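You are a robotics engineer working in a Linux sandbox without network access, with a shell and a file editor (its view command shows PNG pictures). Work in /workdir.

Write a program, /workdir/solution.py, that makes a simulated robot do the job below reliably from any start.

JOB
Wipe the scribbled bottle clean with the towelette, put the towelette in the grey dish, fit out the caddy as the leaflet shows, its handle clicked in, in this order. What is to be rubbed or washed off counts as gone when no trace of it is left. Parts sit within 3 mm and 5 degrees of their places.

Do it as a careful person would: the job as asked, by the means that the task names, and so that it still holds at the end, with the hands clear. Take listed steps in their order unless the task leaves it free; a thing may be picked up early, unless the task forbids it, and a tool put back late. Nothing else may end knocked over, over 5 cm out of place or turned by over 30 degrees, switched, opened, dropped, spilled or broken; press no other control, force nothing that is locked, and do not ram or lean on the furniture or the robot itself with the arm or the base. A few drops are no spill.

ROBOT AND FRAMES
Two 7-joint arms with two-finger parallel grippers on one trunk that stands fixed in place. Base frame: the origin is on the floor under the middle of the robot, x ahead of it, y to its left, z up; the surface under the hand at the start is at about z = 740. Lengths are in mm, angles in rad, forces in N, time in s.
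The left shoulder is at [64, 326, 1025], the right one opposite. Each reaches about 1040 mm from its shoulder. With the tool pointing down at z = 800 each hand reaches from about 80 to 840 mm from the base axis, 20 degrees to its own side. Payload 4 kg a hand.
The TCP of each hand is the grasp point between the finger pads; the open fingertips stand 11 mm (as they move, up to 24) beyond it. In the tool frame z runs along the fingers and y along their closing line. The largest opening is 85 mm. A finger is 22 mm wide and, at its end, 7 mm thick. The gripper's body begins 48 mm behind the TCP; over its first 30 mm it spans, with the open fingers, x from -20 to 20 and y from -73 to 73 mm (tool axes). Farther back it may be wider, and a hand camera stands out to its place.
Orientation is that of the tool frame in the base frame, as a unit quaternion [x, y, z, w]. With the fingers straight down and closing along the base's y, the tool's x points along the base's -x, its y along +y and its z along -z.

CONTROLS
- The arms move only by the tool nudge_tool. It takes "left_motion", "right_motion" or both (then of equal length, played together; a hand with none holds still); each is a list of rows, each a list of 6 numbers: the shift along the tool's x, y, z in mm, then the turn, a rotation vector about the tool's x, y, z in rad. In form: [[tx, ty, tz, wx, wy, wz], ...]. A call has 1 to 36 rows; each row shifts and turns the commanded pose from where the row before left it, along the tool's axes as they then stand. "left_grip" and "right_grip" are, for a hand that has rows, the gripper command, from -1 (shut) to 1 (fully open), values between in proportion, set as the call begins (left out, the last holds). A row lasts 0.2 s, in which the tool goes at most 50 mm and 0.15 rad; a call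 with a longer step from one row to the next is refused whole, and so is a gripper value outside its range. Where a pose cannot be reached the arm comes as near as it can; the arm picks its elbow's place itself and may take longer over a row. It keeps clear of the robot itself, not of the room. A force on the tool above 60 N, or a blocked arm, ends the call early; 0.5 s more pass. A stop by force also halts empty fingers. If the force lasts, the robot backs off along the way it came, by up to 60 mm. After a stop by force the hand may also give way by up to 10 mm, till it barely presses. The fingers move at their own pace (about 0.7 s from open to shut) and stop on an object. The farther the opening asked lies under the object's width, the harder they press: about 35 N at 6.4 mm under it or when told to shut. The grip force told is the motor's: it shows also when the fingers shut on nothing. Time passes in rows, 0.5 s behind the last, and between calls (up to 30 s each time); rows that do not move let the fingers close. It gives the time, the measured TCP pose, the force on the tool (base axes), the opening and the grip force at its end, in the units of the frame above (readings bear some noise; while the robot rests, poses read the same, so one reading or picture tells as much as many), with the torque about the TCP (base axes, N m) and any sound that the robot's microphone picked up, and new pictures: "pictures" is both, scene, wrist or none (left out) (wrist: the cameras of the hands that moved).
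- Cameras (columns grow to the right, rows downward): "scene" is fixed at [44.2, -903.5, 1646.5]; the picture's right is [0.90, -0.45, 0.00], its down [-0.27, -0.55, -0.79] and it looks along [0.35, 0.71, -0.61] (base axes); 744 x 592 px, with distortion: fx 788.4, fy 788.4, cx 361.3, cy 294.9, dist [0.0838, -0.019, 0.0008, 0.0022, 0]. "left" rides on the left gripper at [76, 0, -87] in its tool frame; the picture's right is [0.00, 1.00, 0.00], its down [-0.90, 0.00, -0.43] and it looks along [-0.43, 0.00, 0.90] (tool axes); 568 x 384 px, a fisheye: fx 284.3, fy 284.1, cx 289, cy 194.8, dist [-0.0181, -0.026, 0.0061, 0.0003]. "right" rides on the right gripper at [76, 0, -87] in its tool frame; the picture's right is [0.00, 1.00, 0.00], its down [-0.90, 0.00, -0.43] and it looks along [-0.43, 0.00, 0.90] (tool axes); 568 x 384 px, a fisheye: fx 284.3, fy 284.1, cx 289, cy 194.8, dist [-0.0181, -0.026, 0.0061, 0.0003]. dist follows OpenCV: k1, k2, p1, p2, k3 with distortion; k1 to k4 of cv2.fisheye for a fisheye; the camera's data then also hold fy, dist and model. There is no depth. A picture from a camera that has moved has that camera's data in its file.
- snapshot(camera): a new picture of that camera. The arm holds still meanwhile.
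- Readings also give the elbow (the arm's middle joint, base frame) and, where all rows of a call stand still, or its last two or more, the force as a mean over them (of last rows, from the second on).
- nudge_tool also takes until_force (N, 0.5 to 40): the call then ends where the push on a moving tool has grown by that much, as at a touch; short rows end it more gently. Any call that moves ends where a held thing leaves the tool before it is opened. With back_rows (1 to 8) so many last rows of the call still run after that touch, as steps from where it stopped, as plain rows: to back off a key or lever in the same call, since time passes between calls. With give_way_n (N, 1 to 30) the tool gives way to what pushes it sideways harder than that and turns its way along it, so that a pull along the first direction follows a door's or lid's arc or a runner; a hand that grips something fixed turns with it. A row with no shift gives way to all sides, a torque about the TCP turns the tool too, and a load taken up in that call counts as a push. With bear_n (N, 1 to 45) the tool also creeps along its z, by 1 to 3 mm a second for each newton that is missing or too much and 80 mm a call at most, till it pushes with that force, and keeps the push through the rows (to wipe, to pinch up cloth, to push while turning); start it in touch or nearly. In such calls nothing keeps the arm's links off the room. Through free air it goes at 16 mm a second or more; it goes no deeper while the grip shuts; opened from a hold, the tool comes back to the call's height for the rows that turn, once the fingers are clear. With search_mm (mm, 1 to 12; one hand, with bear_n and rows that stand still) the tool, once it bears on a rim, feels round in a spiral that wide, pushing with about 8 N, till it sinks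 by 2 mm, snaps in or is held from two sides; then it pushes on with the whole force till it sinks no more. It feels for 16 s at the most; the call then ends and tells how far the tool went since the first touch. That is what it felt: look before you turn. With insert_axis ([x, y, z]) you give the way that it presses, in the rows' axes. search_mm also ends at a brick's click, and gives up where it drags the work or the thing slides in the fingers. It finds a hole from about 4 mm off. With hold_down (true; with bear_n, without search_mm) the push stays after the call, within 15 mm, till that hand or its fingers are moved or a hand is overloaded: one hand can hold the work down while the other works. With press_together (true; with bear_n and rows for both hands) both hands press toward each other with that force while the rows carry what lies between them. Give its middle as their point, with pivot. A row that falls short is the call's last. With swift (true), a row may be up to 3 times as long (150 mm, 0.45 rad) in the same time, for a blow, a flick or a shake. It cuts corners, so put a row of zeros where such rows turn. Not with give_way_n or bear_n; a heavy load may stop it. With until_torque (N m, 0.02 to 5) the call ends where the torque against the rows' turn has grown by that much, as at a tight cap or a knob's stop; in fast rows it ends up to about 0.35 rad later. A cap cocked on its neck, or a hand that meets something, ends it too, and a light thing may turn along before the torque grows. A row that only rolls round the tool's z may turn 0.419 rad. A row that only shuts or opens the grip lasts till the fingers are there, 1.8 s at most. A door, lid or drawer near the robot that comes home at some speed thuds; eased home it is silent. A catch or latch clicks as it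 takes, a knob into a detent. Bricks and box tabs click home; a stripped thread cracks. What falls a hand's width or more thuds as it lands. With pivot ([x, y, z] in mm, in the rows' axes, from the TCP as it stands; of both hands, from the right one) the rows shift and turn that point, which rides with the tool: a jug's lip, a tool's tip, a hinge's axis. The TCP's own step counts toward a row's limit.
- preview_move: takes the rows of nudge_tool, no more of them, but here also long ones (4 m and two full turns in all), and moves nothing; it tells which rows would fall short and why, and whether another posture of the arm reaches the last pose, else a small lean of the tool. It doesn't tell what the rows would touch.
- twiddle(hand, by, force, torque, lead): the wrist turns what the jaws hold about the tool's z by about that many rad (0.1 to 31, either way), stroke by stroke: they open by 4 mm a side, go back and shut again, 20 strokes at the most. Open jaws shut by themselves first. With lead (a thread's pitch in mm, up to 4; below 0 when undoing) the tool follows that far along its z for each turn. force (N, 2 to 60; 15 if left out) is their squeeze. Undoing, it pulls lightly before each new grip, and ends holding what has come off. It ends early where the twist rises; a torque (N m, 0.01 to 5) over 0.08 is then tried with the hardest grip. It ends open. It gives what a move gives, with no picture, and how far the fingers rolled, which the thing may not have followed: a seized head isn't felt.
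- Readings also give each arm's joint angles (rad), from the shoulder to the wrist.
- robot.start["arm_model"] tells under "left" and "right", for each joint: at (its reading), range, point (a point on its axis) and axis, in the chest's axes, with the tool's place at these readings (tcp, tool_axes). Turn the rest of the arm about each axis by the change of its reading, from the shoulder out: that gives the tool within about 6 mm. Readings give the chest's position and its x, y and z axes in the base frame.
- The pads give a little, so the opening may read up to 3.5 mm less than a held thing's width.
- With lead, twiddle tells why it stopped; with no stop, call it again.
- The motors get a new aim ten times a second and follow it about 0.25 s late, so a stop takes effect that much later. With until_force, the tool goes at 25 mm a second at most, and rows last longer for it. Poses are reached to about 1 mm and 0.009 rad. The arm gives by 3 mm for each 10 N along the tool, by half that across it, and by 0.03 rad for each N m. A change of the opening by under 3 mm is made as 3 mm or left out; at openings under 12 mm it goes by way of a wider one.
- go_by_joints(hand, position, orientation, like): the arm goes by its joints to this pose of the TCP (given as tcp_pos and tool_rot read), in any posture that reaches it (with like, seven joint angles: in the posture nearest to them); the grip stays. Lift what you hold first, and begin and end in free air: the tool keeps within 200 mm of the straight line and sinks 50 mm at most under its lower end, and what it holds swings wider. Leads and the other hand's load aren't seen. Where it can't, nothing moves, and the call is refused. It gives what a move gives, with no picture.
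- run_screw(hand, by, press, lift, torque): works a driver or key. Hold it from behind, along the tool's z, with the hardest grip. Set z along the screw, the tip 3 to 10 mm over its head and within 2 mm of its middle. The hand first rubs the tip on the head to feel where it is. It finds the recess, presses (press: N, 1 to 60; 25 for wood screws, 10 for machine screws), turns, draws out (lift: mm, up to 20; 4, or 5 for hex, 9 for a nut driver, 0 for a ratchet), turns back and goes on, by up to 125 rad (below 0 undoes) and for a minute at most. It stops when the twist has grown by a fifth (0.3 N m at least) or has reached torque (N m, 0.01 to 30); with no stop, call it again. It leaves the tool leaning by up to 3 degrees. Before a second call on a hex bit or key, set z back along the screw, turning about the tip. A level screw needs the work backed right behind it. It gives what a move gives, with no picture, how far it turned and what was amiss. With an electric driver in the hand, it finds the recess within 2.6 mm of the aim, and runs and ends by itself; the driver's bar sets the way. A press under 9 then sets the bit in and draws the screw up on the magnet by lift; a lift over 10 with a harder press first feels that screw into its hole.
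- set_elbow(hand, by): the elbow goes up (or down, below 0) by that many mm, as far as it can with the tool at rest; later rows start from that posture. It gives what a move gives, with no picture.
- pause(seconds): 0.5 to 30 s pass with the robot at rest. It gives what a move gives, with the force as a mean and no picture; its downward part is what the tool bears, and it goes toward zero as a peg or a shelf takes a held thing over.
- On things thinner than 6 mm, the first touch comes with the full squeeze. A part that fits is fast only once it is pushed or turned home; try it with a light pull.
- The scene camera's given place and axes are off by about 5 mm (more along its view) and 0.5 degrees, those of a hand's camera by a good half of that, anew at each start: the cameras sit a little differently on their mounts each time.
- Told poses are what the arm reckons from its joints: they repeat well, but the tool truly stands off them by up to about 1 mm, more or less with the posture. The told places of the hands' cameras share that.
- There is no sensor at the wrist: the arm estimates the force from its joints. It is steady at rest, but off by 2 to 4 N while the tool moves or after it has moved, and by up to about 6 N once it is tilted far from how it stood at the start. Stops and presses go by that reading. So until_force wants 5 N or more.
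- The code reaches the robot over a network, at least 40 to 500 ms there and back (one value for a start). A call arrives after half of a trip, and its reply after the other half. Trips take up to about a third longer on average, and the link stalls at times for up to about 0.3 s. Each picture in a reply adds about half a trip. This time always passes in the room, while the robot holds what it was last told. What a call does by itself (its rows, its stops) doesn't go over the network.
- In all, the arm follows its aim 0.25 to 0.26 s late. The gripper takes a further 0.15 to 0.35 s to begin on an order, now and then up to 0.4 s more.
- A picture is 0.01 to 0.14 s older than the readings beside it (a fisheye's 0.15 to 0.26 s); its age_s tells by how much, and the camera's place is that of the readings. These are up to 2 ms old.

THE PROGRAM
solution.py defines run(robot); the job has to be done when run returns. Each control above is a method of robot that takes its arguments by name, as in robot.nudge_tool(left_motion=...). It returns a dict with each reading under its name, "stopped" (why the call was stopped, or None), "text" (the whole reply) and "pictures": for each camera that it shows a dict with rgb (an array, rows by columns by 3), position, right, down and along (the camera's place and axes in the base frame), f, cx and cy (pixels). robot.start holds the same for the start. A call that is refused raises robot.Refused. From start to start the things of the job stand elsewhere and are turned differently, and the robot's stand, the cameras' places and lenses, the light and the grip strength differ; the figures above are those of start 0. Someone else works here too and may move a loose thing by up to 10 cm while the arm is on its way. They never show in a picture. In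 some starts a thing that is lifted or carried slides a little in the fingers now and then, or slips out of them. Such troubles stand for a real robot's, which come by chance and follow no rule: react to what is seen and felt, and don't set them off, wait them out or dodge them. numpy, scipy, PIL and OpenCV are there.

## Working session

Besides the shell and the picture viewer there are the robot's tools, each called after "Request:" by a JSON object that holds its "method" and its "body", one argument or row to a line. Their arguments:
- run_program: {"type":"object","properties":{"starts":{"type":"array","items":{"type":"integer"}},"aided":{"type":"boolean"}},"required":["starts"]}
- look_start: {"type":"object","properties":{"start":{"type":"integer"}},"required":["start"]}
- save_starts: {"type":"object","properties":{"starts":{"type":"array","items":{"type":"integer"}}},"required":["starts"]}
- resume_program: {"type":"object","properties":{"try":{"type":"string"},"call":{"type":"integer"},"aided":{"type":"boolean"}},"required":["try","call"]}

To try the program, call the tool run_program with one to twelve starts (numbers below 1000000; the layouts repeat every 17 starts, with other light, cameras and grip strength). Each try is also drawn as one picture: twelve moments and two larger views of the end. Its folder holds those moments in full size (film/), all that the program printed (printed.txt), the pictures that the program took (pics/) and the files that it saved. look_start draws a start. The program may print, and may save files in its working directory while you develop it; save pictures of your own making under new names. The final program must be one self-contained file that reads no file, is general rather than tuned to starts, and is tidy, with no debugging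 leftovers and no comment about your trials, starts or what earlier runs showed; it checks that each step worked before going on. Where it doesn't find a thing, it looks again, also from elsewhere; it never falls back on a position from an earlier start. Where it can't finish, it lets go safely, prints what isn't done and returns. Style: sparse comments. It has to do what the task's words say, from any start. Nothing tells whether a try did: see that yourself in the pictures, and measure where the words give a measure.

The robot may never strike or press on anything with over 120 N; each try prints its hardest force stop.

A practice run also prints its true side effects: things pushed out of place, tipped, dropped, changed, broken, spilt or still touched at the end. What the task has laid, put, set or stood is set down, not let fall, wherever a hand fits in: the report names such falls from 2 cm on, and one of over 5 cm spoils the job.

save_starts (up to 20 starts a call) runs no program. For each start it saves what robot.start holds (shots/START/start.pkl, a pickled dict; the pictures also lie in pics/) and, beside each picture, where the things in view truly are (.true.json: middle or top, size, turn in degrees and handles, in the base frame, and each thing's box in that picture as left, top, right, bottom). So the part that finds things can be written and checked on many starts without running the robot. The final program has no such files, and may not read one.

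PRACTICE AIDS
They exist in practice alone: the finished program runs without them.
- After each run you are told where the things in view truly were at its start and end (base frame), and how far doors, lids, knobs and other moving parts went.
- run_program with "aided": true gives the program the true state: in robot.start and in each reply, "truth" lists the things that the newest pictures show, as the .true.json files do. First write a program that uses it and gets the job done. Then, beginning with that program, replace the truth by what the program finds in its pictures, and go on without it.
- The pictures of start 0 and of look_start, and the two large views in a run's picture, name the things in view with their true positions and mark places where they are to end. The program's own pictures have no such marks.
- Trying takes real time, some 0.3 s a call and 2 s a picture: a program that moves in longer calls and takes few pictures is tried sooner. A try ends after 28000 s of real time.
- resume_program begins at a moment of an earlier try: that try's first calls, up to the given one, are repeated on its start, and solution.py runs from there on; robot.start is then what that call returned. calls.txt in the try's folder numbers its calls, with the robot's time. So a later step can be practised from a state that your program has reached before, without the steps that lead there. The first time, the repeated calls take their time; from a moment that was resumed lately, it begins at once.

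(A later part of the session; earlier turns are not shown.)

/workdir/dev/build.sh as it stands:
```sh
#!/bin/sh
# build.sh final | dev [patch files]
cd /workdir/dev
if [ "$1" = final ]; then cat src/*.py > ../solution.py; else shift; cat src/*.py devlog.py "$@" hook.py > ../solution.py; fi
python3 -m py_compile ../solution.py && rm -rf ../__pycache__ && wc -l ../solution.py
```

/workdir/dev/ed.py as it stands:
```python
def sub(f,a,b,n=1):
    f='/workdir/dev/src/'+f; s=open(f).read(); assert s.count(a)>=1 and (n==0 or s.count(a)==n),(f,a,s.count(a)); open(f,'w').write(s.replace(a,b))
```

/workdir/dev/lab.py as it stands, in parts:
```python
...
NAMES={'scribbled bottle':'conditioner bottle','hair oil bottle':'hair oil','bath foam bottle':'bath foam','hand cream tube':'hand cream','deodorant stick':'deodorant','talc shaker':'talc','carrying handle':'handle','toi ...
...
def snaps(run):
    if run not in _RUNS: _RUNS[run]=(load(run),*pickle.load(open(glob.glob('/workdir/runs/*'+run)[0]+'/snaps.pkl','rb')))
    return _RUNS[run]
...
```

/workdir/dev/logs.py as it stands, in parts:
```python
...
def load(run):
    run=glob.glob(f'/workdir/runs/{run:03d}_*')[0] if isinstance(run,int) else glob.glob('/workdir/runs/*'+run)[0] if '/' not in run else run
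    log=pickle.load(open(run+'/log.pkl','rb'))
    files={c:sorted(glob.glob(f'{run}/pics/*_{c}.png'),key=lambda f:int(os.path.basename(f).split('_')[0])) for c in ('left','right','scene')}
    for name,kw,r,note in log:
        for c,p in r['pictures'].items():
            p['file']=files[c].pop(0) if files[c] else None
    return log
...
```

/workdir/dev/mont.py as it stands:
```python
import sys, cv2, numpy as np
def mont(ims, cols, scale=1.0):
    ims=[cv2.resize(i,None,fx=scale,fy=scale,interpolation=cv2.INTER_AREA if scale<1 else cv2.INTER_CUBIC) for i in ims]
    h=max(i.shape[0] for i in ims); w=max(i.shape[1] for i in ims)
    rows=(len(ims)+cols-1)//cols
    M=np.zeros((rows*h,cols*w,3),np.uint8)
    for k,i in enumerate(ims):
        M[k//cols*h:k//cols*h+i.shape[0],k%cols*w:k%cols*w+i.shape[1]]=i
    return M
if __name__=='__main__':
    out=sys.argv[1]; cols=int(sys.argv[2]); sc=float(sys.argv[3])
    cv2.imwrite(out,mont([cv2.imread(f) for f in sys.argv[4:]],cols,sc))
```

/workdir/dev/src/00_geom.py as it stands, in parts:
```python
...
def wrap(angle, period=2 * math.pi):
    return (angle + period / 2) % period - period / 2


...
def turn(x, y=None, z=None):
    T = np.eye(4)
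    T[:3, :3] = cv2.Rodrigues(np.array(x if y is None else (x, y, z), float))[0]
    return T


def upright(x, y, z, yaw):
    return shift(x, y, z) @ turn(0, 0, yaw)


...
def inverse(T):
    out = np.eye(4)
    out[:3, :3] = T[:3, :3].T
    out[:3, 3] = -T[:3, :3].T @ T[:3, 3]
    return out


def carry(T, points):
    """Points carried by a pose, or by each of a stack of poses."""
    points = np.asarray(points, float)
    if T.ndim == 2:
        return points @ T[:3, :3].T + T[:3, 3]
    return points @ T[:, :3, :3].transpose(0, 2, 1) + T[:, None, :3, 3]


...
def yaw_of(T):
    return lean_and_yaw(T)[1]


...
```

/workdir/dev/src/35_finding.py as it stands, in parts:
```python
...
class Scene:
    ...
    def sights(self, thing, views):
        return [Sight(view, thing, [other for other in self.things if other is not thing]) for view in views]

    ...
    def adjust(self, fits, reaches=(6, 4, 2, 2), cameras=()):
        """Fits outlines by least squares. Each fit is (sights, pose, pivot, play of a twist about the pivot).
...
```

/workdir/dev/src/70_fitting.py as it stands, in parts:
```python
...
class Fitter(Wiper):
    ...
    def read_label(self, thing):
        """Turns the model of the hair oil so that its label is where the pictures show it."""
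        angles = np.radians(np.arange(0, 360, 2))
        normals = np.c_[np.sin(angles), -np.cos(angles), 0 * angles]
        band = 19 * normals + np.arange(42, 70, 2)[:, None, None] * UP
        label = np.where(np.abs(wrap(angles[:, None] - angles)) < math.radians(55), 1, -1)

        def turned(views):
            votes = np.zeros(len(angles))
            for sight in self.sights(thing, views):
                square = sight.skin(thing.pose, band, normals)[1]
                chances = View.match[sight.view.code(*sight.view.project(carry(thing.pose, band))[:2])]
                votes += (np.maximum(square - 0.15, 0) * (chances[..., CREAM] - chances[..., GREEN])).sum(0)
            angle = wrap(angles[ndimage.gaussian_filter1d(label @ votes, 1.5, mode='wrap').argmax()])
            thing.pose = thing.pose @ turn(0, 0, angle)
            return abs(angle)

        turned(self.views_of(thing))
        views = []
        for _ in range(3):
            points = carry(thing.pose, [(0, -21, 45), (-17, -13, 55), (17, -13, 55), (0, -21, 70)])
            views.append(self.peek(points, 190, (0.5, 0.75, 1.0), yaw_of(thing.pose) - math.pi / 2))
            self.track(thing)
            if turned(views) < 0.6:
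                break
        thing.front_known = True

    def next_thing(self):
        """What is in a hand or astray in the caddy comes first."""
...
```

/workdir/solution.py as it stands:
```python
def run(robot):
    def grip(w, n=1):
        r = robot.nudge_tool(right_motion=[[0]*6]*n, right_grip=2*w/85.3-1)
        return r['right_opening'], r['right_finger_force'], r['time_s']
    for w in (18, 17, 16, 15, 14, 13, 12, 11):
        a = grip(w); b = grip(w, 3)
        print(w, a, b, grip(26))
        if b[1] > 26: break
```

```bash
cd /workdir/dev; python3 - <<'E'
from ed import sub
sub('70_fitting.py','''                break
        thing.front_known = True
''','''                break
        pose = self.adjust([(self.sights(thing, views[-1:]), thing.pose, thing.pivot, STANDING)], (4, 3, 2, 2))[0]
        thing.pose, thing.front_known = thing.pose @ turn(0, 0, yaw_of(inverse(thing.pose) @ pose)), True
''')
E
cat > t/final.py <<'E'
"""per run: estimated vs true position of each bottle in the caddy frame at the last review"""
import sys; sys.path.insert(0,"/workdir/dev")
from lab import *
import lab
A=[];B=[]
for d in sorted(glob.glob('/workdir/runs/%s*'%sys.argv[1])):
    log=pickle.load(open(d+'/log.pkl','rb')); sn=pickle.load(open(d+'/snaps.pkl','rb'))[0]
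    k=[i for i,s in enumerate(sn) if s[1].startswith('review')]
    if not k: continue
    n,_,S=[s for s in sn[k[-1]:] if s[1].startswith('plan')][0]
    T={}
    for e in log[:n]:
        for t in e[2].get('truth',[]):
            if 'centre' in t: T[NAMES.get(t['name'],t['name'])]=t
    C=S['things']['caddy'][0]; c=T['caddy']; a=yaw_of(C)+wrap(math.radians(c['yaw'])-yaw_of(C),math.pi)
    s=f"{d[-7:]} dyaw {math.degrees(yaw_of(C)-a):4.1f}"; ra=[];rb=[]
    for b in ('conditioner bottle','hair oil','bath foam','hand cream','deodorant','talc'):
        P=S['places'][b][0]; est=(inverse(C)@S['things'][b][0])[:2,3]-P[:2,3]
        tr=carry(inverse(upright(*c['centre'][:2],740,a)),T[b]['centre'])[:2]-P[:2,3]
        sg=np.sign(S['places']['hair oil'][0][1,3]); est*=sg; tr*=sg
        s+=f" {b[:2]} {est[0]:4.1f},{est[1]:4.1f}|{tr[0]:4.1f},{tr[1]:4.1f}"; ra.append(est); rb.append(tr)
    print(s); A.append(ra); B.append(rb)
A,B=np.array(A),np.array(B); print('est',A.mean(0).ravel(),A.std((0,1)));print('true',B.mean(0).ravel(),B.std((0,1)),(A-B).std((0,1)))
E
python3 t/final.py 016
```

```text
_start1 dyaw  0.2 co  1.8, 0.2| 0.9, 0.1 ha  0.6, 2.0|-0.4, 1.8 ba -0.3, 0.3|-0.7, 0.5 ha -0.0, 0.7| 0.7,-0.5 de -0.3, 0.4|-0.6, 0.2 ta -0.7, 0.7|-0.9, 0.9
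start10 dyaw -0.4 co  1.5,-0.8| 1.5,-0.6 ha  0.5, 0.6| 1.2,-0.2 ba -0.2, 1.1|-0.0, 0.2 ha  1.2,-0.8| 3.0,-1.3 de  0.2,-2.1|-0.3,-2.8 ta -1.8, 0.2|-2.5,-0.4
start11 dyaw  0.5 co  0.8,-0.4| 0.6,-1.2 ha -0.7, 1.0|-1.4, 0.9 ba -0.4, 0.7|-0.2, 1.3 ha  0.1, 1.0| 1.1,-0.2 de  1.7, 0.4| 2.3, 0.2 ta -0.4,-0.1| 0.5, 0.3
start12 dyaw -0.4 co  1.8, 0.9| 1.8, 1.4 ha  0.7,-0.1| 0.9, 0.0 ba -0.6, 0.1|-0.0,-0.4 ha  0.0, 0.3| 0.0, 0.4 de -0.6, 0.2| 0.1, 0.1 ta -1.5,-0.4|-1.8,-1.4
start13 dyaw  0.2 co -0.4, 0.6|-0.2, 1.3 ha  0.6, 0.2| 0.8, 1.0 ba -0.5,-0.7|-1.1, 0.5 ha -0.2, 0.0| 0.0, 0.4 de -0.4,-0.9| 0.1, 0.1 ta -0.5, 1.3|-0.1, 1.7
start14 dyaw -0.4 co  1.6, 0.8| 2.0, 1.2 ha  0.6, 1.0| 0.7, 0.8 ba -1.0, 0.1|-0.5,-0.5 ha  1.2, 1.1| 0.4, 1.5 de  0.9, 1.5| 0.2, 1.2 ta -0.1,-0.2| 0.0,-1.2
start15 dyaw  0.4 co -0.9,-0.4|-1.2,-1.5 ha  0.4, 0.3| 0.3, 0.0 ba -0.9, 0.8|-0.3, 0.8 ha  1.6,-0.2| 2.3,-1.1 de  1.7, 0.0| 2.7,-0.4 ta -0.6,-0.5| 0.9,-0.5
start16 dyaw  0.0 co  1.2, 0.4| 1.1, 0.4 ha  0.7, 0.8| 1.3, 1.0 ba  1.1, 0.6| 1.9, 0.7 ha -0.2, 0.2|-1.0,-0.3 de  1.5, 1.2| 1.9, 1.6 ta  0.2,-0.0|-0.2, 0.0
_start3 dyaw  0.1 co -1.4, 0.5|-0.7,-0.2 ha -1.0,-0.1|-0.0,-0.2 ba  1.1, 0.8| 1.7,-0.2 ha -0.6, 0.7| 0.3, 0.2 de  0.3, 0.2| 1.0, 0.2 ta -1.7,-0.5|-1.3,-0.8
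_start7 dyaw  0.4 co  0.6,-0.2|-0.4,-1.3 ha  0.0,-0.4|-1.2,-1.1 ba  0.7, 0.6|-0.1, 0.4 ha  0.4, 1.4| 0.1,-0.4 de  1.4,-0.3| 0.4,-1.0 ta  0.4, 0.3| 0.5, 0.3
_start8 dyaw -0.1 co -1.3, 1.3|-0.3, 1.2 ha -0.3, 1.1|-0.5, 0.9 ba -0.8,-0.2|-0.8,-1.4 ha -1.3,-1.6| 0.6,-0.6 de -1.2,-0.3| 0.6, 0.1 ta  0.2, 1.7| 0.6, 1.8
_start9 dyaw -0.1 co  1.0, 0.4| 1.1, 0.8 ha  1.0,-0.7| 0.8,-0.2 ba  0.7, 1.0| 0.7, 0.8 ha -0.3,-0.1|-0.6, 0.2 de -0.0, 0.3| 0.2, 0.1 ta -1.0,-0.9|-1.1,-0.8
est [ 0.53  0.27  0.25  0.47 -0.09  0.41  0.17  0.23  0.43  0.05 -0.63  0.14] [0.92 0.74]
true [ 0.51  0.15  0.23  0.4   0.05  0.22  0.58 -0.13  0.7  -0.03 -0.44 -0.01] [1.05 0.91] [0.67 0.59]
```

```bash
cd /workdir/dev; ./build.sh dev
```

```text
2943 ../solution.py
```

Request:
{"method": "run_program", "body": {
  "starts": [100,101,102,103,104,105,106,107,108,109,110,111],
  "aided": true
}}

```text
start 100: the program ran to its end; ended at 636 s after 262 calls; force stops 0; side effects: none; picture: runs/018_start100/film.png
truly, at the start (base frame, mm): towelette middle [403.0, 119.0, 745.0], its own corners [[344.0, 192.0, 740.0], [337.0, 63.0, 741.0], [461.0, 51.0, 742.0], [469.0, 187.0, 740.0]], 92% lying open; scribbled bottle middle [585.0, -148.0, 806.0], turned 61.0 degrees; grey dish top [413.0, 390.0, 743.0], turned -90.0 degrees; toiletry caddy middle [570.0, 87.0, 775.0], turned -82.0 degrees; long divider middle [660.0, 416.0, 783.0], turned -107.0 degrees; short divider middle [583.0, 439.0, 783.0], turned -107.0 degrees; short divider middle [622.0, 428.0, 783.0], turned -107.0 degrees; bath foam bottle middle [487.0, -171.0, 803.0], turned 79.0 degrees; hair oil bottle middle [598.0, -238.0, 804.0], turned 65.0 degrees; talc shaker middle [396.0, -280.0, 797.0], turned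 -64.0 degrees; hand cream tube middle [365.0, -167.0, 800.0], turned 71.0 degrees; deodorant stick middle [413.0, -44.0, 796.0], turned 102.0 degrees; carrying handle middle [698.0, 405.0, 815.0], turned -107.0 degrees; grey dish middle [413.0, 390.0, 751.0], turned -90.0 degrees; divider stand middle [641.0, 422.0, 752.0], turned -107.0 degrees; leaflet middle [804.0, -4.0, 873.0], turned -89.0 degrees
truly, at the end (base frame, mm): towelette middle [416.0, 402.0, 752.0], its own corners [[362.0, 425.0, 744.0], [377.0, 334.0, 745.0], [485.0, 394.0, 745.0], [439.0, 473.0, 755.0]], 53% lying open; scribbled bottle middle [599.0, 181.0, 814.0], turned -89.0 degrees; grey dish top [416.0, 405.0, 743.0], turned -83.0 degrees; toiletry caddy middle [570.0, 89.0, 775.0], turned -82.0 degrees; long divider middle [570.0, 89.0, 782.0], turned -82.0 degrees; short divider middle [565.0, 126.0, 782.0], turned 8.0 degrees; short divider middle [575.0, 52.0, 782.0], turned 8.0 degrees; bath foam bottle middle [616.0, 23.0, 807.0], turned 98.0 degrees; hair oil bottle middle [606.0, 96.0, 808.0], turned -83.0 degrees; talc shaker middle [396.0, -280.0, 797.0], turned -64.0 degrees; hand cream tube middle [567.0, -147.0, 800.0], turned -11.0 degrees; deodorant stick middle [413.0, -44.0, 796.0], turned 102.0 degrees; carrying handle middle [698.0, 405.0, 815.0], turned -107.0 degrees; grey dish middle [416.0, 405.0, 751.0], turned -83.0 degrees; soap saucer middle [446.0, -630.0, 751.0], turned -86.0 degrees; orange miniature middle [587.0, -620.0, 779.0], turned -90.0 degrees
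real 1835 cpu 47  [258] unload left
  [260] doubt hand cream ->

start 101: the program ran to its end; ended at 705 s after 340 calls; force stops 0; side effects: none; picture: runs/018_start101/film.png
truly, at the start (base frame, mm): towelette middle [403.0, 19.0, 745.0], its own corners [[344.0, 92.0, 740.0], [337.0, -37.0, 741.0], [461.0, -49.0, 742.0], [469.0, 87.0, 740.0]], 92% lying open; scribbled bottle middle [405.0, -305.0, 806.0], turned 35.0 degrees; grey dish top [413.0, 290.0, 743.0], turned -90.0 degrees; toiletry caddy middle [601.0, 6.0, 775.0], turned 64.0 degrees; long divider middle [602.0, 339.0, 783.0], turned -92.0 degrees; short divider middle [522.0, 342.0, 783.0], turned -92.0 degrees; short divider middle [562.0, 340.0, 783.0], turned -92.0 degrees; bath foam bottle middle [493.0, -196.0, 803.0], turned -70.0 degrees; hair oil bottle middle [688.0, -250.0, 804.0], turned -34.0 degrees; talc shaker middle [528.0, -377.0, 797.0], turned -122.0 degrees; hand cream tube middle [385.0, -390.0, 800.0], turned -65.0 degrees; deodorant stick middle [775.0, -407.0, 796.0], turned -70.0 degrees; carrying handle middle [642.0, 338.0, 815.0], turned -92.0 degrees; grey dish middle [413.0, 290.0, 751.0], turned -90.0 degrees; divider stand middle [582.0, 340.0, 752.0], turned -92.0 degrees
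truly, at the end (base frame, mm): towelette middle [421.0, 293.0, 752.0], its own corners [[396.0, 238.0, 771.0], [440.0, 265.0, 744.0], [451.0, 350.0, 744.0], [368.0, 336.0, 755.0]], 48% lying open; scribbled bottle middle [668.0, 59.0, 810.0], turned -116.0 degrees; grey dish top [413.0, 290.0, 743.0], turned -90.0 degrees; toiletry caddy middle [603.0, 6.0, 775.0], turned 64.0 degrees; long divider middle [603.0, 6.0, 782.0], turned -116.0 degrees; short divider middle [621.0, 40.0, 782.0], turned -26.0 degrees; short divider middle [587.0, -28.0, 782.0], turned -26.0 degrees; bath foam bottle middle [602.0, -77.0, 807.0], turned 64.0 degrees; hair oil bottle middle [635.0, -10.0, 808.0], turned -116.0 degrees; talc shaker middle [541.0, -47.0, 801.0], turned 12.0 degrees; hand cream tube middle [606.0, 89.0, 804.0], turned -116.0 degrees; deodorant stick middle [572.0, 21.0, 800.0], turned 62.0 degrees; carrying handle middle [603.0, 6.0, 862.0], turned -116.0 degrees; rack post middle [518.0, 682.0, 795.0], turned 90.0 degrees; grey dish middle [413.0, 290.0, 751.0], turned -90.0 degrees; divider stand middle [582.0, 340.0, 752.0], turned -92.0 degrees
real 1926 cpu 29 [338] let_go 
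 [338] recover

start 102: the program ran to its end; ended at 325 s after 125 calls; force stops 0; side effects: none; picture: runs/018_start102/film.png
truly, at the start (base frame, mm): towelette middle [353.0, 119.0, 745.0], its own corners [[294.0, 192.0, 740.0], [287.0, 63.0, 741.0], [411.0, 51.0, 742.0], [419.0, 187.0, 740.0]], 92% lying open; scribbled bottle middle [676.0, 154.0, 806.0], turned -114.0 degrees; grey dish top [363.0, 390.0, 743.0], turned -90.0 degrees; toiletry caddy middle [552.0, 113.0, 775.0], turned -87.0 degrees; long divider middle [600.0, 413.0, 783.0], turned -82.0 degrees; short divider middle [521.0, 402.0, 783.0], turned -82.0 degrees; short divider middle [561.0, 407.0, 783.0], turned -82.0 degrees; bath foam bottle middle [361.0, -162.0, 803.0], turned 156.0 degrees; hair oil bottle middle [583.0, -138.0, 804.0], turned 59.0 degrees; talc shaker middle [360.0, 5.0, 797.0], turned 10.0 degrees; hand cream tube middle [515.0, -319.0, 800.0], turned 124.0 degrees; deodorant stick middle [333.0, -277.0, 796.0], turned 79.0 degrees; carrying handle middle [640.0, 419.0, 815.0], turned -82.0 degrees; divider stand middle [581.0, 410.0, 752.0], turned -82.0 degrees; grey dish middle [363.0, 390.0, 751.0], turned -90.0 degrees
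truly, at the end (base frame, mm): towelette middle [375.0, 135.0, 751.0], its own corners [[424.0, 116.0, 749.0], [393.0, 150.0, 745.0], [316.0, 142.0, 763.0], [334.0, 81.0, 755.0]], 38% lying open; scribbled bottle middle [478.0, -201.0, 806.0], turned -2.0 degrees; grey dish top [363.0, 390.0, 743.0], turned -90.0 degrees; toiletry caddy middle [552.0, 113.0, 775.0], turned -87.0 degrees; long divider middle [600.0, 413.0, 783.0], turned -82.0 degrees; short divider middle [521.0, 402.0, 783.0], turned -82.0 degrees; short divider middle [561.0, 407.0, 783.0], turned -82.0 degrees; bath foam bottle middle [361.0, -162.0, 803.0], turned 156.0 degrees; hair oil bottle middle [583.0, -138.0, 804.0], turned 59.0 degrees; talc shaker middle [360.0, 5.0, 797.0], turned 10.0 degrees; hand cream tube middle [515.0, -319.0, 800.0], turned 124.0 degrees; deodorant stick middle [333.0, -277.0, 796.0], turned 79.0 degrees; carrying handle middle [640.0, 419.0, 815.0], turned -82.0 degrees; grey dish middle [363.0, 390.0, 751.0], turned -90.0 degrees; orange miniature middle [537.0, -620.0, 779.0], turned -90.0 degrees; divider stand middle [581.0, 410.0, 752.0], turned -82.0 degrees
real 1777 cpu 21  [118] recover 
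 [120] drop_towelette

start 103: the program ran to its end; ended at 948 s after 475 calls; force stops 0; side effects: none; picture: runs/018_start103/film.png
truly, at the start (base frame, mm): towelette middle [453.0, -31.0, 745.0], its own corners [[394.0, 42.0, 740.0], [387.0, -87.0, 741.0], [511.0, -99.0, 742.0], [519.0, 37.0, 740.0]], 92% lying open; scribbled bottle middle [683.0, -266.0, 806.0], turned -81.0 degrees; grey dish top [463.0, 240.0, 743.0], turned -90.0 degrees; toiletry caddy middle [632.0, -86.0, 775.0], turned 92.0 degrees; long divider middle [729.0, 291.0, 783.0], turned -87.0 degrees; short divider middle [649.0, 288.0, 783.0], turned -87.0 degrees; short divider middle [689.0, 289.0, 783.0], turned -87.0 degrees; bath foam bottle middle [481.0, -308.0, 803.0], turned 176.0 degrees; hair oil bottle middle [529.0, -436.0, 804.0], turned -5.0 degrees; talc shaker middle [568.0, -288.0, 797.0], turned -157.0 degrees; hand cream tube middle [755.0, -272.0, 800.0], turned -102.0 degrees; deodorant stick middle [598.0, -412.0, 796.0], turned -81.0 degrees; carrying handle middle [769.0, 293.0, 815.0], turned -87.0 degrees; grey dish middle [463.0, 240.0, 751.0], turned -90.0 degrees
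truly, at the end (base frame, mm): towelette middle [477.0, 234.0, 754.0], its own corners [[419.0, 185.0, 752.0], [506.0, 193.0, 744.0], [487.0, 262.0, 746.0], [436.0, 284.0, 757.0]], 48% lying open; scribbled bottle middle [665.0, -10.0, 810.0], turned -88.0 degrees; grey dish top [463.0, 240.0, 743.0], turned -90.0 degrees; toiletry caddy middle [632.0, -87.0, 775.0], turned 91.0 degrees; long divider middle [632.0, -87.0, 782.0], turned -89.0 degrees; short divider middle [632.0, -49.0, 782.0], turned 0.0 degrees; short divider middle [632.0, -124.0, 782.0], turned -180.0 degrees; bath foam bottle middle [668.0, -162.0, 807.0], turned -89.0 degrees; hair oil bottle middle [667.0, -86.0, 808.0], turned -90.0 degrees; talc shaker middle [599.0, -163.0, 801.0], turned 73.0 degrees; hand cream tube middle [597.0, -10.0, 804.0], turned 91.0 degrees; deodorant stick middle [596.0, -86.0, 800.0], turned -89.0 degrees; carrying handle middle [632.0, -87.0, 862.0], turned -89.0 degrees; rack post middle [568.0, 632.0, 795.0], turned 90.0 degrees; rack post middle [626.0, 632.0, 795.0], turned 90.0 degrees; grey dish middle [463.0, 240.0, 751.0], turned -90.0 degrees
real 2296 cpu 34 [473] let_go 
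 [473] recover

start 104: the program ran to its end; ended at 751 s after 328 calls; force stops 0; side effects: none; picture: runs/018_start104/film.png
truly, at the start (base frame, mm): towelette middle [503.0, 119.0, 745.0], its own corners [[444.0, 192.0, 740.0], [437.0, 63.0, 741.0], [561.0, 51.0, 742.0], [569.0, 187.0, 740.0]], 92% lying open; scribbled bottle middle [451.0, -115.0, 806.0], turned -25.0 degrees; grey dish top [513.0, 390.0, 743.0], turned -90.0 degrees; toiletry caddy middle [661.0, 92.0, 775.0], turned -84.0 degrees; long divider middle [735.0, 440.0, 783.0], turned -81.0 degrees; short divider middle [656.0, 427.0, 783.0], turned -81.0 degrees; short divider middle [695.0, 434.0, 783.0], turned -81.0 degrees; bath foam bottle middle [608.0, -145.0, 803.0], turned -140.0 degrees; hair oil bottle middle [476.0, -14.0, 804.0], turned -84.0 degrees; talc shaker middle [751.0, -164.0, 797.0], turned -62.0 degrees; hand cream tube middle [716.0, -89.0, 800.0], turned 22.0 degrees; deodorant stick middle [605.0, -340.0, 796.0], turned -56.0 degrees; carrying handle middle [774.0, 447.0, 815.0], turned -81.0 degrees; grey dish middle [513.0, 390.0, 751.0], turned -90.0 degrees; divider stand middle [715.0, 437.0, 752.0], turned -81.0 degrees
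truly, at the end (base frame, mm): towelette middle [516.0, 385.0, 754.0], its own corners [[495.0, 437.0, 750.0], [460.0, 328.0, 747.0], [579.0, 333.0, 758.0], [560.0, 423.0, 778.0]], 51% lying open; scribbled bottle middle [691.0, 171.0, 810.0], turned -85.0 degrees; grey dish top [513.0, 390.0, 743.0], turned -90.0 degrees; toiletry caddy middle [663.0, 92.0, 775.0], turned -84.0 degrees; long divider middle [663.0, 92.0, 782.0], turned -84.0 degrees; short divider middle [660.0, 130.0, 782.0], turned 5.0 degrees; short divider middle [667.0, 54.0, 782.0], turned 5.0 degrees; bath foam bottle middle [706.0, 20.0, 807.0], turned 95.0 degrees; hair oil bottle middle [698.0, 96.0, 808.0], turned -85.0 degrees; talc shaker middle [637.0, 12.0, 801.0], turned -166.0 degrees; hand cream tube middle [622.0, 164.0, 804.0], turned -84.0 degrees; deodorant stick middle [628.0, 88.0, 800.0], turned 96.0 degrees; carrying handle middle [663.0, 92.0, 862.0], turned -84.0 degrees; grey dish middle [513.0, 390.0, 751.0], turned -90.0 degrees; soap saucer middle [546.0, -630.0, 751.0], turned -86.0 degrees; guest soap middle [478.0, -715.0, 753.0], turned -98.0 degrees
real 2018 cpu 28 [326] let_go 
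 [326] recover

start 105: the program ran to its end; ended at 846 s after 380 calls; force stops 0; side effects: none; picture: runs/018_start105/film.png
truly, at the start (base frame, mm): towelette middle [403.0, 119.0, 745.0], its own corners [[344.0, 192.0, 740.0], [337.0, 63.0, 741.0], [461.0, 51.0, 742.0], [469.0, 187.0, 740.0]], 92% lying open; scribbled bottle middle [406.0, -214.0, 806.0], turned 111.0 degrees; grey dish top [413.0, 390.0, 743.0], turned -90.0 degrees; toiletry caddy middle [579.0, 87.0, 775.0], turned 91.0 degrees; long divider middle [678.0, 415.0, 783.0], turned -101.0 degrees; short divider middle [599.0, 430.0, 783.0], turned -101.0 degrees; short divider middle [638.0, 422.0, 783.0], turned -101.0 degrees; bath foam bottle middle [714.0, -71.0, 803.0], turned 42.0 degrees; hair oil bottle middle [406.0, -61.0, 804.0], turned -62.0 degrees; talc shaker middle [676.0, -181.0, 797.0], turned 7.0 degrees; hand cream tube middle [592.0, -156.0, 800.0], turned -85.0 degrees; deodorant stick middle [532.0, -89.0, 796.0], turned 13.0 degrees; carrying handle middle [717.0, 407.0, 815.0], turned -101.0 degrees; grey dish middle [413.0, 390.0, 751.0], turned -90.0 degrees; divider stand middle [658.0, 419.0, 752.0], turned -101.0 degrees
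truly, at the end (base frame, mm): towelette middle [421.0, 399.0, 752.0], its own corners [[458.0, 389.0, 768.0], [471.0, 459.0, 744.0], [350.0, 429.0, 745.0], [391.0, 358.0, 759.0]], 51% lying open; scribbled bottle middle [615.0, 162.0, 810.0], turned -90.0 degrees; grey dish top [413.0, 390.0, 743.0], turned -90.0 degrees; toiletry caddy middle [580.0, 86.0, 775.0], turned 91.0 degrees; long divider middle [581.0, 86.0, 782.0], turned -89.0 degrees; short divider middle [580.0, 125.0, 782.0], turned 0.0 degrees; short divider middle [581.0, 49.0, 782.0], turned 0.0 degrees; bath foam bottle middle [617.0, 10.0, 807.0], turned 91.0 degrees; hair oil bottle middle [615.0, 88.0, 808.0], turned -89.0 degrees; talc shaker middle [545.0, 11.0, 801.0], turned 28.0 degrees; hand cream tube middle [545.0, 162.0, 804.0], turned -90.0 degrees; deodorant stick middle [545.0, 86.0, 800.0], turned -89.0 degrees; carrying handle middle [580.0, 86.0, 862.0], turned -89.0 degrees; grey dish middle [413.0, 390.0, 751.0], turned -90.0 degrees; soap saucer middle [446.0, -630.0, 751.0], turned -86.0 degrees; orange miniature middle [587.0, -620.0, 779.0], turned -90.0 degrees
real 2414 cpu 53 [377] let_go 
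 [377] recover

start 106: the program ran to its end; ended at 807 s after 357 calls; force stops 0; side effects: none; picture: runs/018_start106/film.png
truly, at the start (base frame, mm): towelette middle [503.0, 69.0, 745.0], its own corners [[444.0, 142.0, 740.0], [437.0, 13.0, 741.0], [561.0, 1.0, 742.0], [569.0, 137.0, 740.0]], 92% lying open; scribbled bottle middle [581.0, -408.0, 806.0], turned 141.0 degrees; grey dish top [513.0, 340.0, 743.0], turned -90.0 degrees; toiletry caddy middle [587.0, -141.0, 775.0], turned -173.0 degrees; long divider middle [770.0, 391.0, 783.0], turned -73.0 degrees; short divider middle [693.0, 368.0, 783.0], turned -73.0 degrees; short divider middle [732.0, 379.0, 783.0], turned -73.0 degrees; bath foam bottle middle [470.0, -327.0, 803.0], turned -7.0 degrees; hair oil bottle middle [691.0, 48.0, 804.0], turned -99.0 degrees; talc shaker middle [759.0, 142.0, 797.0], turned -92.0 degrees; hand cream tube middle [833.0, 73.0, 800.0], turned -38.0 degrees; deodorant stick middle [546.0, -281.0, 796.0], turned 14.0 degrees; carrying handle middle [808.0, 403.0, 815.0], turned -73.0 degrees; grey dish middle [513.0, 340.0, 751.0], turned -90.0 degrees
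truly, at the end (base frame, mm): towelette middle [494.0, 343.0, 754.0], its own corners [[550.0, 308.0, 750.0], [534.0, 407.0, 744.0], [445.0, 371.0, 744.0], [444.0, 290.0, 758.0]], 52% lying open; scribbled bottle middle [669.0, -168.0, 810.0], turned -172.0 degrees; grey dish top [513.0, 340.0, 743.0], turned -90.0 degrees; toiletry caddy middle [588.0, -143.0, 775.0], turned -173.0 degrees; long divider middle [588.0, -143.0, 782.0], turned -173.0 degrees; short divider middle [626.0, -138.0, 782.0], turned -83.0 degrees; short divider middle [551.0, -147.0, 782.0], turned -83.0 degrees; bath foam bottle middle [517.0, -187.0, 807.0], turned 6.0 degrees; hair oil bottle middle [593.0, -177.0, 808.0], turned -176.0 degrees; talc shaker middle [510.0, -117.0, 801.0], turned 161.0 degrees; hand cream tube middle [659.0, -99.0, 804.0], turned 7.0 degrees; deodorant stick middle [585.0, -108.0, 800.0], turned 7.0 degrees; carrying handle middle [588.0, -143.0, 862.0], turned -173.0 degrees; grey dish middle [513.0, 340.0, 751.0], turned -90.0 degrees; soap saucer middle [546.0, -680.0, 751.0], turned -86.0 degrees; corner cap middle [560.0, 732.0, 764.0], turned 90.0 degrees
real 2114 cpu 34 [355] let_go 
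 [355] recover

start 107: the program ran to its end; ended at 737 s after 361 calls; force stops 0; side effects: none; picture: runs/018_start107/film.png
truly, at the start (base frame, mm): towelette middle [403.0, 119.0, 745.0], its own corners [[344.0, 192.0, 740.0], [337.0, 63.0, 741.0], [461.0, 51.0, 742.0], [469.0, 187.0, 740.0]], 92% lying open; scribbled bottle middle [391.0, -4.0, 806.0], turned -172.0 degrees; grey dish top [413.0, 390.0, 743.0], turned -90.0 degrees; toiletry caddy middle [553.0, 110.0, 775.0], turned -88.0 degrees; long divider middle [675.0, 417.0, 783.0], turned -106.0 degrees; short divider middle [598.0, 439.0, 783.0], turned -106.0 degrees; short divider middle [636.0, 428.0, 783.0], turned -106.0 degrees; bath foam bottle middle [491.0, -353.0, 803.0], turned -165.0 degrees; hair oil bottle middle [595.0, -88.0, 804.0], turned -102.0 degrees; talc shaker middle [697.0, -87.0, 797.0], turned 7.0 degrees; hand cream tube middle [607.0, -268.0, 800.0], turned -154.0 degrees; deodorant stick middle [418.0, -182.0, 796.0], turned -137.0 degrees; carrying handle middle [713.0, 406.0, 815.0], turned -106.0 degrees; grey dish middle [413.0, 390.0, 751.0], turned -90.0 degrees
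truly, at the end (base frame, mm): towelette middle [414.0, 393.0, 754.0], its own corners [[377.0, 461.0, 751.0], [367.0, 373.0, 744.0], [476.0, 369.0, 766.0], [468.0, 439.0, 750.0]], 51% lying open; scribbled bottle middle [584.0, 190.0, 810.0], turned -89.0 degrees; grey dish top [413.0, 390.0, 743.0], turned -90.0 degrees; toiletry caddy middle [552.0, 112.0, 775.0], turned -88.0 degrees; long divider middle [552.0, 112.0, 782.0], turned -88.0 degrees; short divider middle [551.0, 150.0, 782.0], turned 2.0 degrees; short divider middle [554.0, 74.0, 782.0], turned 2.0 degrees; bath foam bottle middle [591.0, 38.0, 807.0], turned -88.0 degrees; hair oil bottle middle [587.0, 114.0, 808.0], turned -86.0 degrees; talc shaker middle [521.0, 34.0, 801.0], turned 129.0 degrees; hand cream tube middle [515.0, 186.0, 804.0], turned 93.0 degrees; deodorant stick middle [517.0, 111.0, 800.0], turned 91.0 degrees; carrying handle middle [552.0, 112.0, 862.0], turned -88.0 degrees; grey dish middle [413.0, 390.0, 751.0], turned -90.0 degrees; soap saucer middle [446.0, -630.0, 751.0], turned -86.0 degrees; orange miniature middle [587.0, -620.0, 779.0], turned -90.0 degrees
real 1948 cpu 28 [359] let_go 
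 [359] recover

start 108: the program ran to its end; ended at 259 s after 94 calls; force stops 0; side effects: none; picture: runs/018_start108/film.png
truly, at the start (base frame, mm): towelette middle [353.0, 69.0, 745.0], its own corners [[294.0, 142.0, 740.0], [287.0, 13.0, 741.0], [411.0, 1.0, 742.0], [419.0, 137.0, 740.0]], 92% lying open; scribbled bottle middle [388.0, -182.0, 806.0], turned -6.0 degrees; grey dish top [363.0, 340.0, 743.0], turned -90.0 degrees; toiletry caddy middle [575.0, 53.0, 775.0], turned -98.0 degrees; long divider middle [592.0, 359.0, 783.0], turned -82.0 degrees; short divider middle [512.0, 348.0, 783.0], turned -82.0 degrees; short divider middle [552.0, 354.0, 783.0], turned -82.0 degrees; bath foam bottle middle [425.0, -380.0, 803.0], turned -44.0 degrees; hair oil bottle middle [614.0, -195.0, 804.0], turned -40.0 degrees; talc shaker middle [329.0, -74.0, 797.0], turned -144.0 degrees; hand cream tube middle [590.0, -321.0, 800.0], turned 75.0 degrees; deodorant stick middle [466.0, -208.0, 796.0], turned 58.0 degrees; carrying handle middle [631.0, 365.0, 815.0], turned -82.0 degrees; grey dish middle [363.0, 340.0, 751.0], turned -90.0 degrees; divider stand middle [572.0, 357.0, 752.0], turned -82.0 degrees
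truly, at the end (base frame, mm): towelette middle [739.0, 317.0, 749.0], its own corners [[692.0, 367.0, 758.0], [694.0, 252.0, 740.0], [809.0, 299.0, 741.0], [774.0, 356.0, 777.0]], 53% lying open; scribbled bottle middle [420.0, 79.0, 806.0], turned -136.0 degrees; grey dish top [363.0, 340.0, 743.0], turned -90.0 degrees; toiletry caddy middle [575.0, 53.0, 775.0], turned -98.0 degrees; long divider middle [592.0, 359.0, 783.0], turned -82.0 degrees; short divider middle [512.0, 348.0, 783.0], turned -82.0 degrees; short divider middle [552.0, 354.0, 783.0], turned -82.0 degrees; bath foam bottle middle [425.0, -380.0, 803.0], turned -44.0 degrees; hair oil bottle middle [614.0, -195.0, 804.0], turned -40.0 degrees; talc shaker middle [329.0, -74.0, 797.0], turned -144.0 degrees; hand cream tube middle [590.0, -321.0, 800.0], turned 75.0 degrees; deodorant stick middle [466.0, -208.0, 796.0], turned 58.0 degrees; carrying handle middle [631.0, 365.0, 815.0], turned -82.0 degrees; grey dish middle [363.0, 340.0, 751.0], turned -90.0 degrees; divider stand middle [572.0, 357.0, 752.0], turned -82.0 degrees; orange miniature middle [537.0, -670.0, 779.0], turned -90.0 degrees
real 1279 cpu 16  [85] recover 
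 [89] drop_towelette

start 109: the program ran to its end; ended at 300 s after 111 calls; force stops 0; side effects: none; picture: runs/018_start109/film.png
truly, at the start (base frame, mm): towelette middle [353.0, 169.0, 745.0], its own corners [[294.0, 242.0, 740.0], [287.0, 113.0, 741.0], [411.0, 101.0, 742.0], [419.0, 237.0, 740.0]], 92% lying open; scribbled bottle middle [380.0, -56.0, 806.0], turned -171.0 degrees; grey dish top [363.0, 440.0, 743.0], turned -90.0 degrees; toiletry caddy middle [513.0, 103.0, 775.0], turned -96.0 degrees; long divider middle [622.0, 459.0, 783.0], turned -94.0 degrees; short divider middle [542.0, 464.0, 783.0], turned -94.0 degrees; short divider middle [582.0, 461.0, 783.0], turned -94.0 degrees; bath foam bottle middle [343.0, -138.0, 803.0], turned -28.0 degrees; hair oil bottle middle [531.0, -80.0, 804.0], turned -8.0 degrees; talc shaker middle [651.0, -64.0, 797.0], turned 149.0 degrees; hand cream tube middle [462.0, -80.0, 800.0], turned 7.0 degrees; deodorant stick middle [308.0, -227.0, 796.0], turned 91.0 degrees; carrying handle middle [662.0, 456.0, 815.0], turned -94.0 degrees; grey dish middle [363.0, 440.0, 751.0], turned -90.0 degrees; divider stand middle [602.0, 460.0, 752.0], turned -94.0 degrees; leaflet middle [815.0, 142.0, 873.0], turned -86.0 degrees
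truly, at the end (base frame, mm): towelette middle [440.0, -203.0, 748.0], its own corners [[503.0, -233.0, 744.0], [502.0, -201.0, 743.0], [378.0, -194.0, 741.0], [379.0, -243.0, 741.0]], 46% lying open; scribbled bottle middle [619.0, -181.0, 756.0], turned 162.0 degrees; grey dish top [363.0, 440.0, 743.0], turned -90.0 degrees; toiletry caddy middle [513.0, 103.0, 775.0], turned -96.0 degrees; long divider middle [622.0, 459.0, 783.0], turned -94.0 degrees; short divider middle [542.0, 464.0, 783.0], turned -94.0 degrees; short divider middle [582.0, 461.0, 783.0], turned -94.0 degrees; bath foam bottle middle [343.0, -138.0, 803.0], turned -28.0 degrees; hair oil bottle middle [531.0, -80.0, 804.0], turned -8.0 degrees; talc shaker middle [651.0, -64.0, 797.0], turned 149.0 degrees; hand cream tube middle [462.0, -80.0, 800.0], turned 7.0 degrees; deodorant stick middle [308.0, -227.0, 796.0], turned 91.0 degrees; carrying handle middle [662.0, 456.0, 815.0], turned -94.0 degrees; grey dish middle [363.0, 440.0, 751.0], turned -90.0 degrees; orange miniature middle [537.0, -570.0, 779.0], turned -90.0 degrees; soap saucer middle [396.0, -580.0, 751.0], turned -86.0 degrees
real 1564 cpu 99  [106] unload right
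  [108] doubt conditioner bottle ->

start 110: the program ran to its end; ended at 1078 s after 466 calls; force stops 0; side effects: none; picture: runs/018_start110/film.png
truly, at the start (base frame, mm): towelette middle [503.0, 169.0, 745.0], its own corners [[444.0, 242.0, 740.0], [437.0, 113.0, 741.0], [561.0, 101.0, 742.0], [569.0, 237.0, 740.0]], 92% lying open; scribbled bottle middle [549.0, -171.0, 806.0], turned -163.0 degrees; grey dish top [513.0, 440.0, 743.0], turned -90.0 degrees; toiletry caddy middle [669.0, 156.0, 775.0], turned -84.0 degrees; long divider middle [766.0, 462.0, 783.0], turned -92.0 degrees; short divider middle [686.0, 465.0, 783.0], turned -92.0 degrees; short divider middle [726.0, 463.0, 783.0], turned -92.0 degrees; bath foam bottle middle [579.0, -97.0, 803.0], turned -13.0 degrees; hair oil bottle middle [518.0, -304.0, 804.0], turned 166.0 degrees; talc shaker middle [766.0, -32.0, 797.0], turned -46.0 degrees; hand cream tube middle [678.0, -73.0, 800.0], turned 153.0 degrees; deodorant stick middle [697.0, -253.0, 796.0], turned 71.0 degrees; carrying handle middle [806.0, 460.0, 815.0], turned -92.0 degrees; corner cap middle [560.0, 832.0, 764.0], turned 90.0 degrees; rack post middle [618.0, 832.0, 795.0], turned 90.0 degrees; rack post middle [618.0, 884.0, 795.0], turned 90.0 degrees
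truly, at the end (base frame, mm): towelette middle [511.0, 440.0, 753.0], its own corners [[539.0, 483.0, 771.0], [498.0, 487.0, 746.0], [480.0, 387.0, 744.0], [568.0, 392.0, 745.0]], 50% lying open; scribbled bottle middle [698.0, 234.0, 810.0], turned -84.0 degrees; toiletry caddy middle [669.0, 155.0, 775.0], turned -85.0 degrees; long divider middle [669.0, 155.0, 782.0], turned -85.0 degrees; short divider middle [666.0, 193.0, 782.0], turned 5.0 degrees; short divider middle [673.0, 117.0, 782.0], turned 5.0 degrees; bath foam bottle middle [711.0, 82.0, 807.0], turned -81.0 degrees; hair oil bottle middle [704.0, 158.0, 808.0], turned -82.0 degrees; talc shaker middle [642.0, 76.0, 801.0], turned 37.0 degrees; hand cream tube middle [626.0, 228.0, 804.0], turned 95.0 degrees; deodorant stick middle [635.0, 150.0, 800.0], turned 95.0 degrees; carrying handle middle [669.0, 155.0, 862.0], turned -85.0 degrees; grey dish middle [513.0, 440.0, 751.0], turned -90.0 degrees; soap saucer middle [546.0, -580.0, 751.0], turned -86.0 degrees; guest soap middle [478.0, -665.0, 753.0], turned -98.0 degrees; balm pot middle [613.0, -645.0, 759.0], turned 90.0 degrees
real 2491 cpu 30 [464] let_go 
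 [464] recover

start 111: the program ran to its end; ended at 724 s after 325 calls; force stops 0; side effects: none; picture: runs/018_start111/film.png
truly, at the start (base frame, mm): towelette middle [453.0, 69.0, 745.0], its own corners [[394.0, 142.0, 740.0], [387.0, 13.0, 741.0], [511.0, 1.0, 742.0], [519.0, 137.0, 740.0]], 92% lying open; scribbled bottle middle [675.0, -309.0, 806.0], turned 179.0 degrees; grey dish top [463.0, 340.0, 743.0], turned -90.0 degrees; toiletry caddy middle [636.0, 29.0, 775.0], turned 93.0 degrees; long divider middle [698.0, 377.0, 783.0], turned -68.0 degrees; short divider middle [624.0, 346.0, 783.0], turned -68.0 degrees; short divider middle [661.0, 361.0, 783.0], turned -68.0 degrees; bath foam bottle middle [425.0, -196.0, 803.0], turned 23.0 degrees; hair oil bottle middle [482.0, -271.0, 804.0], turned -177.0 degrees; talc shaker middle [615.0, -181.0, 797.0], turned 154.0 degrees; hand cream tube middle [752.0, -361.0, 800.0], turned -172.0 degrees; deodorant stick middle [504.0, -82.0, 796.0], turned 26.0 degrees; carrying handle middle [735.0, 392.0, 815.0], turned -68.0 degrees; grey dish middle [463.0, 340.0, 751.0], turned -90.0 degrees
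truly, at the end (base frame, mm): towelette middle [462.0, 342.0, 755.0], its own corners [[474.0, 305.0, 781.0], [519.0, 352.0, 756.0], [426.0, 396.0, 744.0], [413.0, 284.0, 765.0]], 51% lying open; scribbled bottle middle [669.0, 108.0, 810.0], turned -87.0 degrees; grey dish top [463.0, 340.0, 743.0], turned -90.0 degrees; toiletry caddy middle [637.0, 29.0, 775.0], turned 93.0 degrees; long divider middle [637.0, 29.0, 782.0], turned -87.0 degrees; short divider middle [635.0, 67.0, 782.0], turned 3.0 degrees; short divider middle [639.0, -9.0, 782.0], turned 3.0 degrees; bath foam bottle middle [676.0, -47.0, 807.0], turned -87.0 degrees; hair oil bottle middle [670.0, 31.0, 808.0], turned -88.0 degrees; talc shaker middle [607.0, -49.0, 801.0], turned -134.0 degrees; hand cream tube middle [598.0, 103.0, 804.0], turned -87.0 degrees; deodorant stick middle [602.0, 28.0, 800.0], turned -88.0 degrees; carrying handle middle [637.0, 29.0, 862.0], turned -87.0 degrees; grey dish middle [463.0, 340.0, 751.0], turned -90.0 degrees; soap saucer middle [496.0, -680.0, 751.0], turned -86.0 degrees; divider stand middle [679.0, 369.0, 752.0], turned -68.0 degrees
real 1899 cpu 30 [323] let_go 
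 [323] recover
```

```bash
cd /workdir/dev; python3 rep.py 018 | cut -c1-150
```

```text
== 018_start100 calls 263 takes bott2 long1 firs1 seco1 oil1 foam1 crea2 side 3 rest 10 pass 0
   224 left hand was stopped: stopped: the held thing left the tool 
   253 hand cream sits badly in the fingers 
   257 no free way for the left hand x8
   258 Not done: fitting out the caddy (it did not work after many tries). 
   true misfit  co 12.5/-7 oi 2.4/-1 fo 4.7/0 tu 4.4/71 de 142.8/4 ta 191.9/18
== 018_start101 calls 341 takes bott2 long1 firs1 seco1 oil1 foam2 crea1 deod1 talc1 hand1 side 3 rest 1 pass 0
   333 The job is done. 
   true misfit  co 0.2/0 oi 0.7/0 fo 1.3/0 tu 1.6/0 de 0.8/-2 ta 3.1/-52
== 018_start102 calls 126 takes bott2 side 1 rest 2 pass 0
   116 dish is out of reach x10
   118 Not done: putting the towelette in the dish; fitting out the caddy (it did not work after many tries 
   true misfit  co 55.3/85 oi 29.1/-34 fo 173.6/63 tu 37.4/31 de 203.9/-14 ta 163.6/-83
== 018_start103 calls 476 takes bott6 long2 firs1 seco1 oil1 foam3 crea1 deod2 talc2 hand1 side 7 rest 2 pass 0
   55 bath foam is not where it was 
   113 left hand was stopped: stopped: the held thing left the tool 
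   267 bath foam is not where it was 
   469 The job is done. 
   true misfit  co 0.9/1 oi 0.4/-1 fo 0.9/0 tu 2.0/0 de 1.8/0 ta 1.2/-18
== 018_start104 calls 329 takes bott2 long1 firs1 seco1 oil1 foam1 crea1 deod2 talc1 hand1 side 1 rest 1 pass 0
   322 The job is done. 
   true misfit  co 1.1/-1 oi 0.3/-1 fo 0.2/-1 tu 2.0/0 de 0.3/0 ta 1.1/-82
== 018_start105 calls 381 takes bott3 long1 firs1 seco1 oil1 foam1 crea1 deod2 talc1 hand1 side 3 rest 1 pass 0
   63 left hand was stopped: out of reach 
   76 no free way for the left hand 
   372 The job is done. 
   true misfit  co 1.5/-1 oi 1.4/0 fo 0.6/0 tu 1.6/-1 de 0.6/0 ta 2.2/-63
== 018_start106 calls 358 takes bott2 long1 firs2 seco1 oil1 foam1 crea1 deod1 talc3 hand1 side 1 rest 2 pass 0
   107 first short divider has slipped out of the left hand 
   274 left hand was stopped: stopped: the held thing left the tool 
   351 The job is done. 
   true misfit  co 1.2/1 oi 1.2/-3 fo 0.5/-1 tu 0.5/0 de 1.3/0 ta 2.1/-26
== 018_start107 calls 362 takes bott2 long1 firs1 seco1 oil1 foam1 crea1 deod1 talc3 hand1 side 1 rest 1 pass 0
   355 The job is done. 
   true misfit  co 0.7/-1 oi 0.8/2 fo 1.5/0 tu 1.3/1 de 0.3/-1 ta 1.6/37
== 018_start108 calls 95 takes bott1 side 0 rest 1 pass 0
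   75 dish is out of reach x10
   84 Not done: putting the towelette in the dish; fitting out the caddy (it did not work after many tries 
   true misfit  co 122.0/-38 oi 39.6/58 fo 53.7/54 tu 34.4/-7 de 48.2/-24 ta 190.9/-46
== 018_start109 calls 112 takes bott1 side 0 rest 0 pass 0
   42 left hand was stopped: out of reach 
   50 no free way for the left hand x9
   98 Not done: wiping the bottle; putting the bottle down; putting the towelette in the dish; fitting out 
   true misfit  co 105.5/78 oi 27.6/88 fo 112.4/68 tu 34.9/-77 de 137.9/7 ta 119.5/65
== 018_start110 calls 467 takes bott3 long1 firs1 seco1 oil2 foam3 crea4 deod1 talc1 hand1 side 7 rest 4 pass 0
   209 bath foam is not where it was 
   269 left hand was stopped: stopped: the held thing left the tool 
   297 hand cream sits badly in the fingers 
   298 right hand was stopped: stopped: the held thing left the tool 
   459 The job is done. 
   true misfit  co 0.6/1 oi 0.1/3 fo 0.3/4 tu 1.3/0 de 2.2/0 ta 1.4/-58
== 018_start111 calls 326 takes bott2 long1 firs1 seco1 oil1 foam1 crea2 deod1 talc1 hand1 side 1 rest 1 pass 0
   319 The job is done. 
   true misfit  co 1.3/0 oi 2.2/-1 fo 1.7/0 tu 0.4/0 de 0.9/-1 ta 1.2/-47
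```

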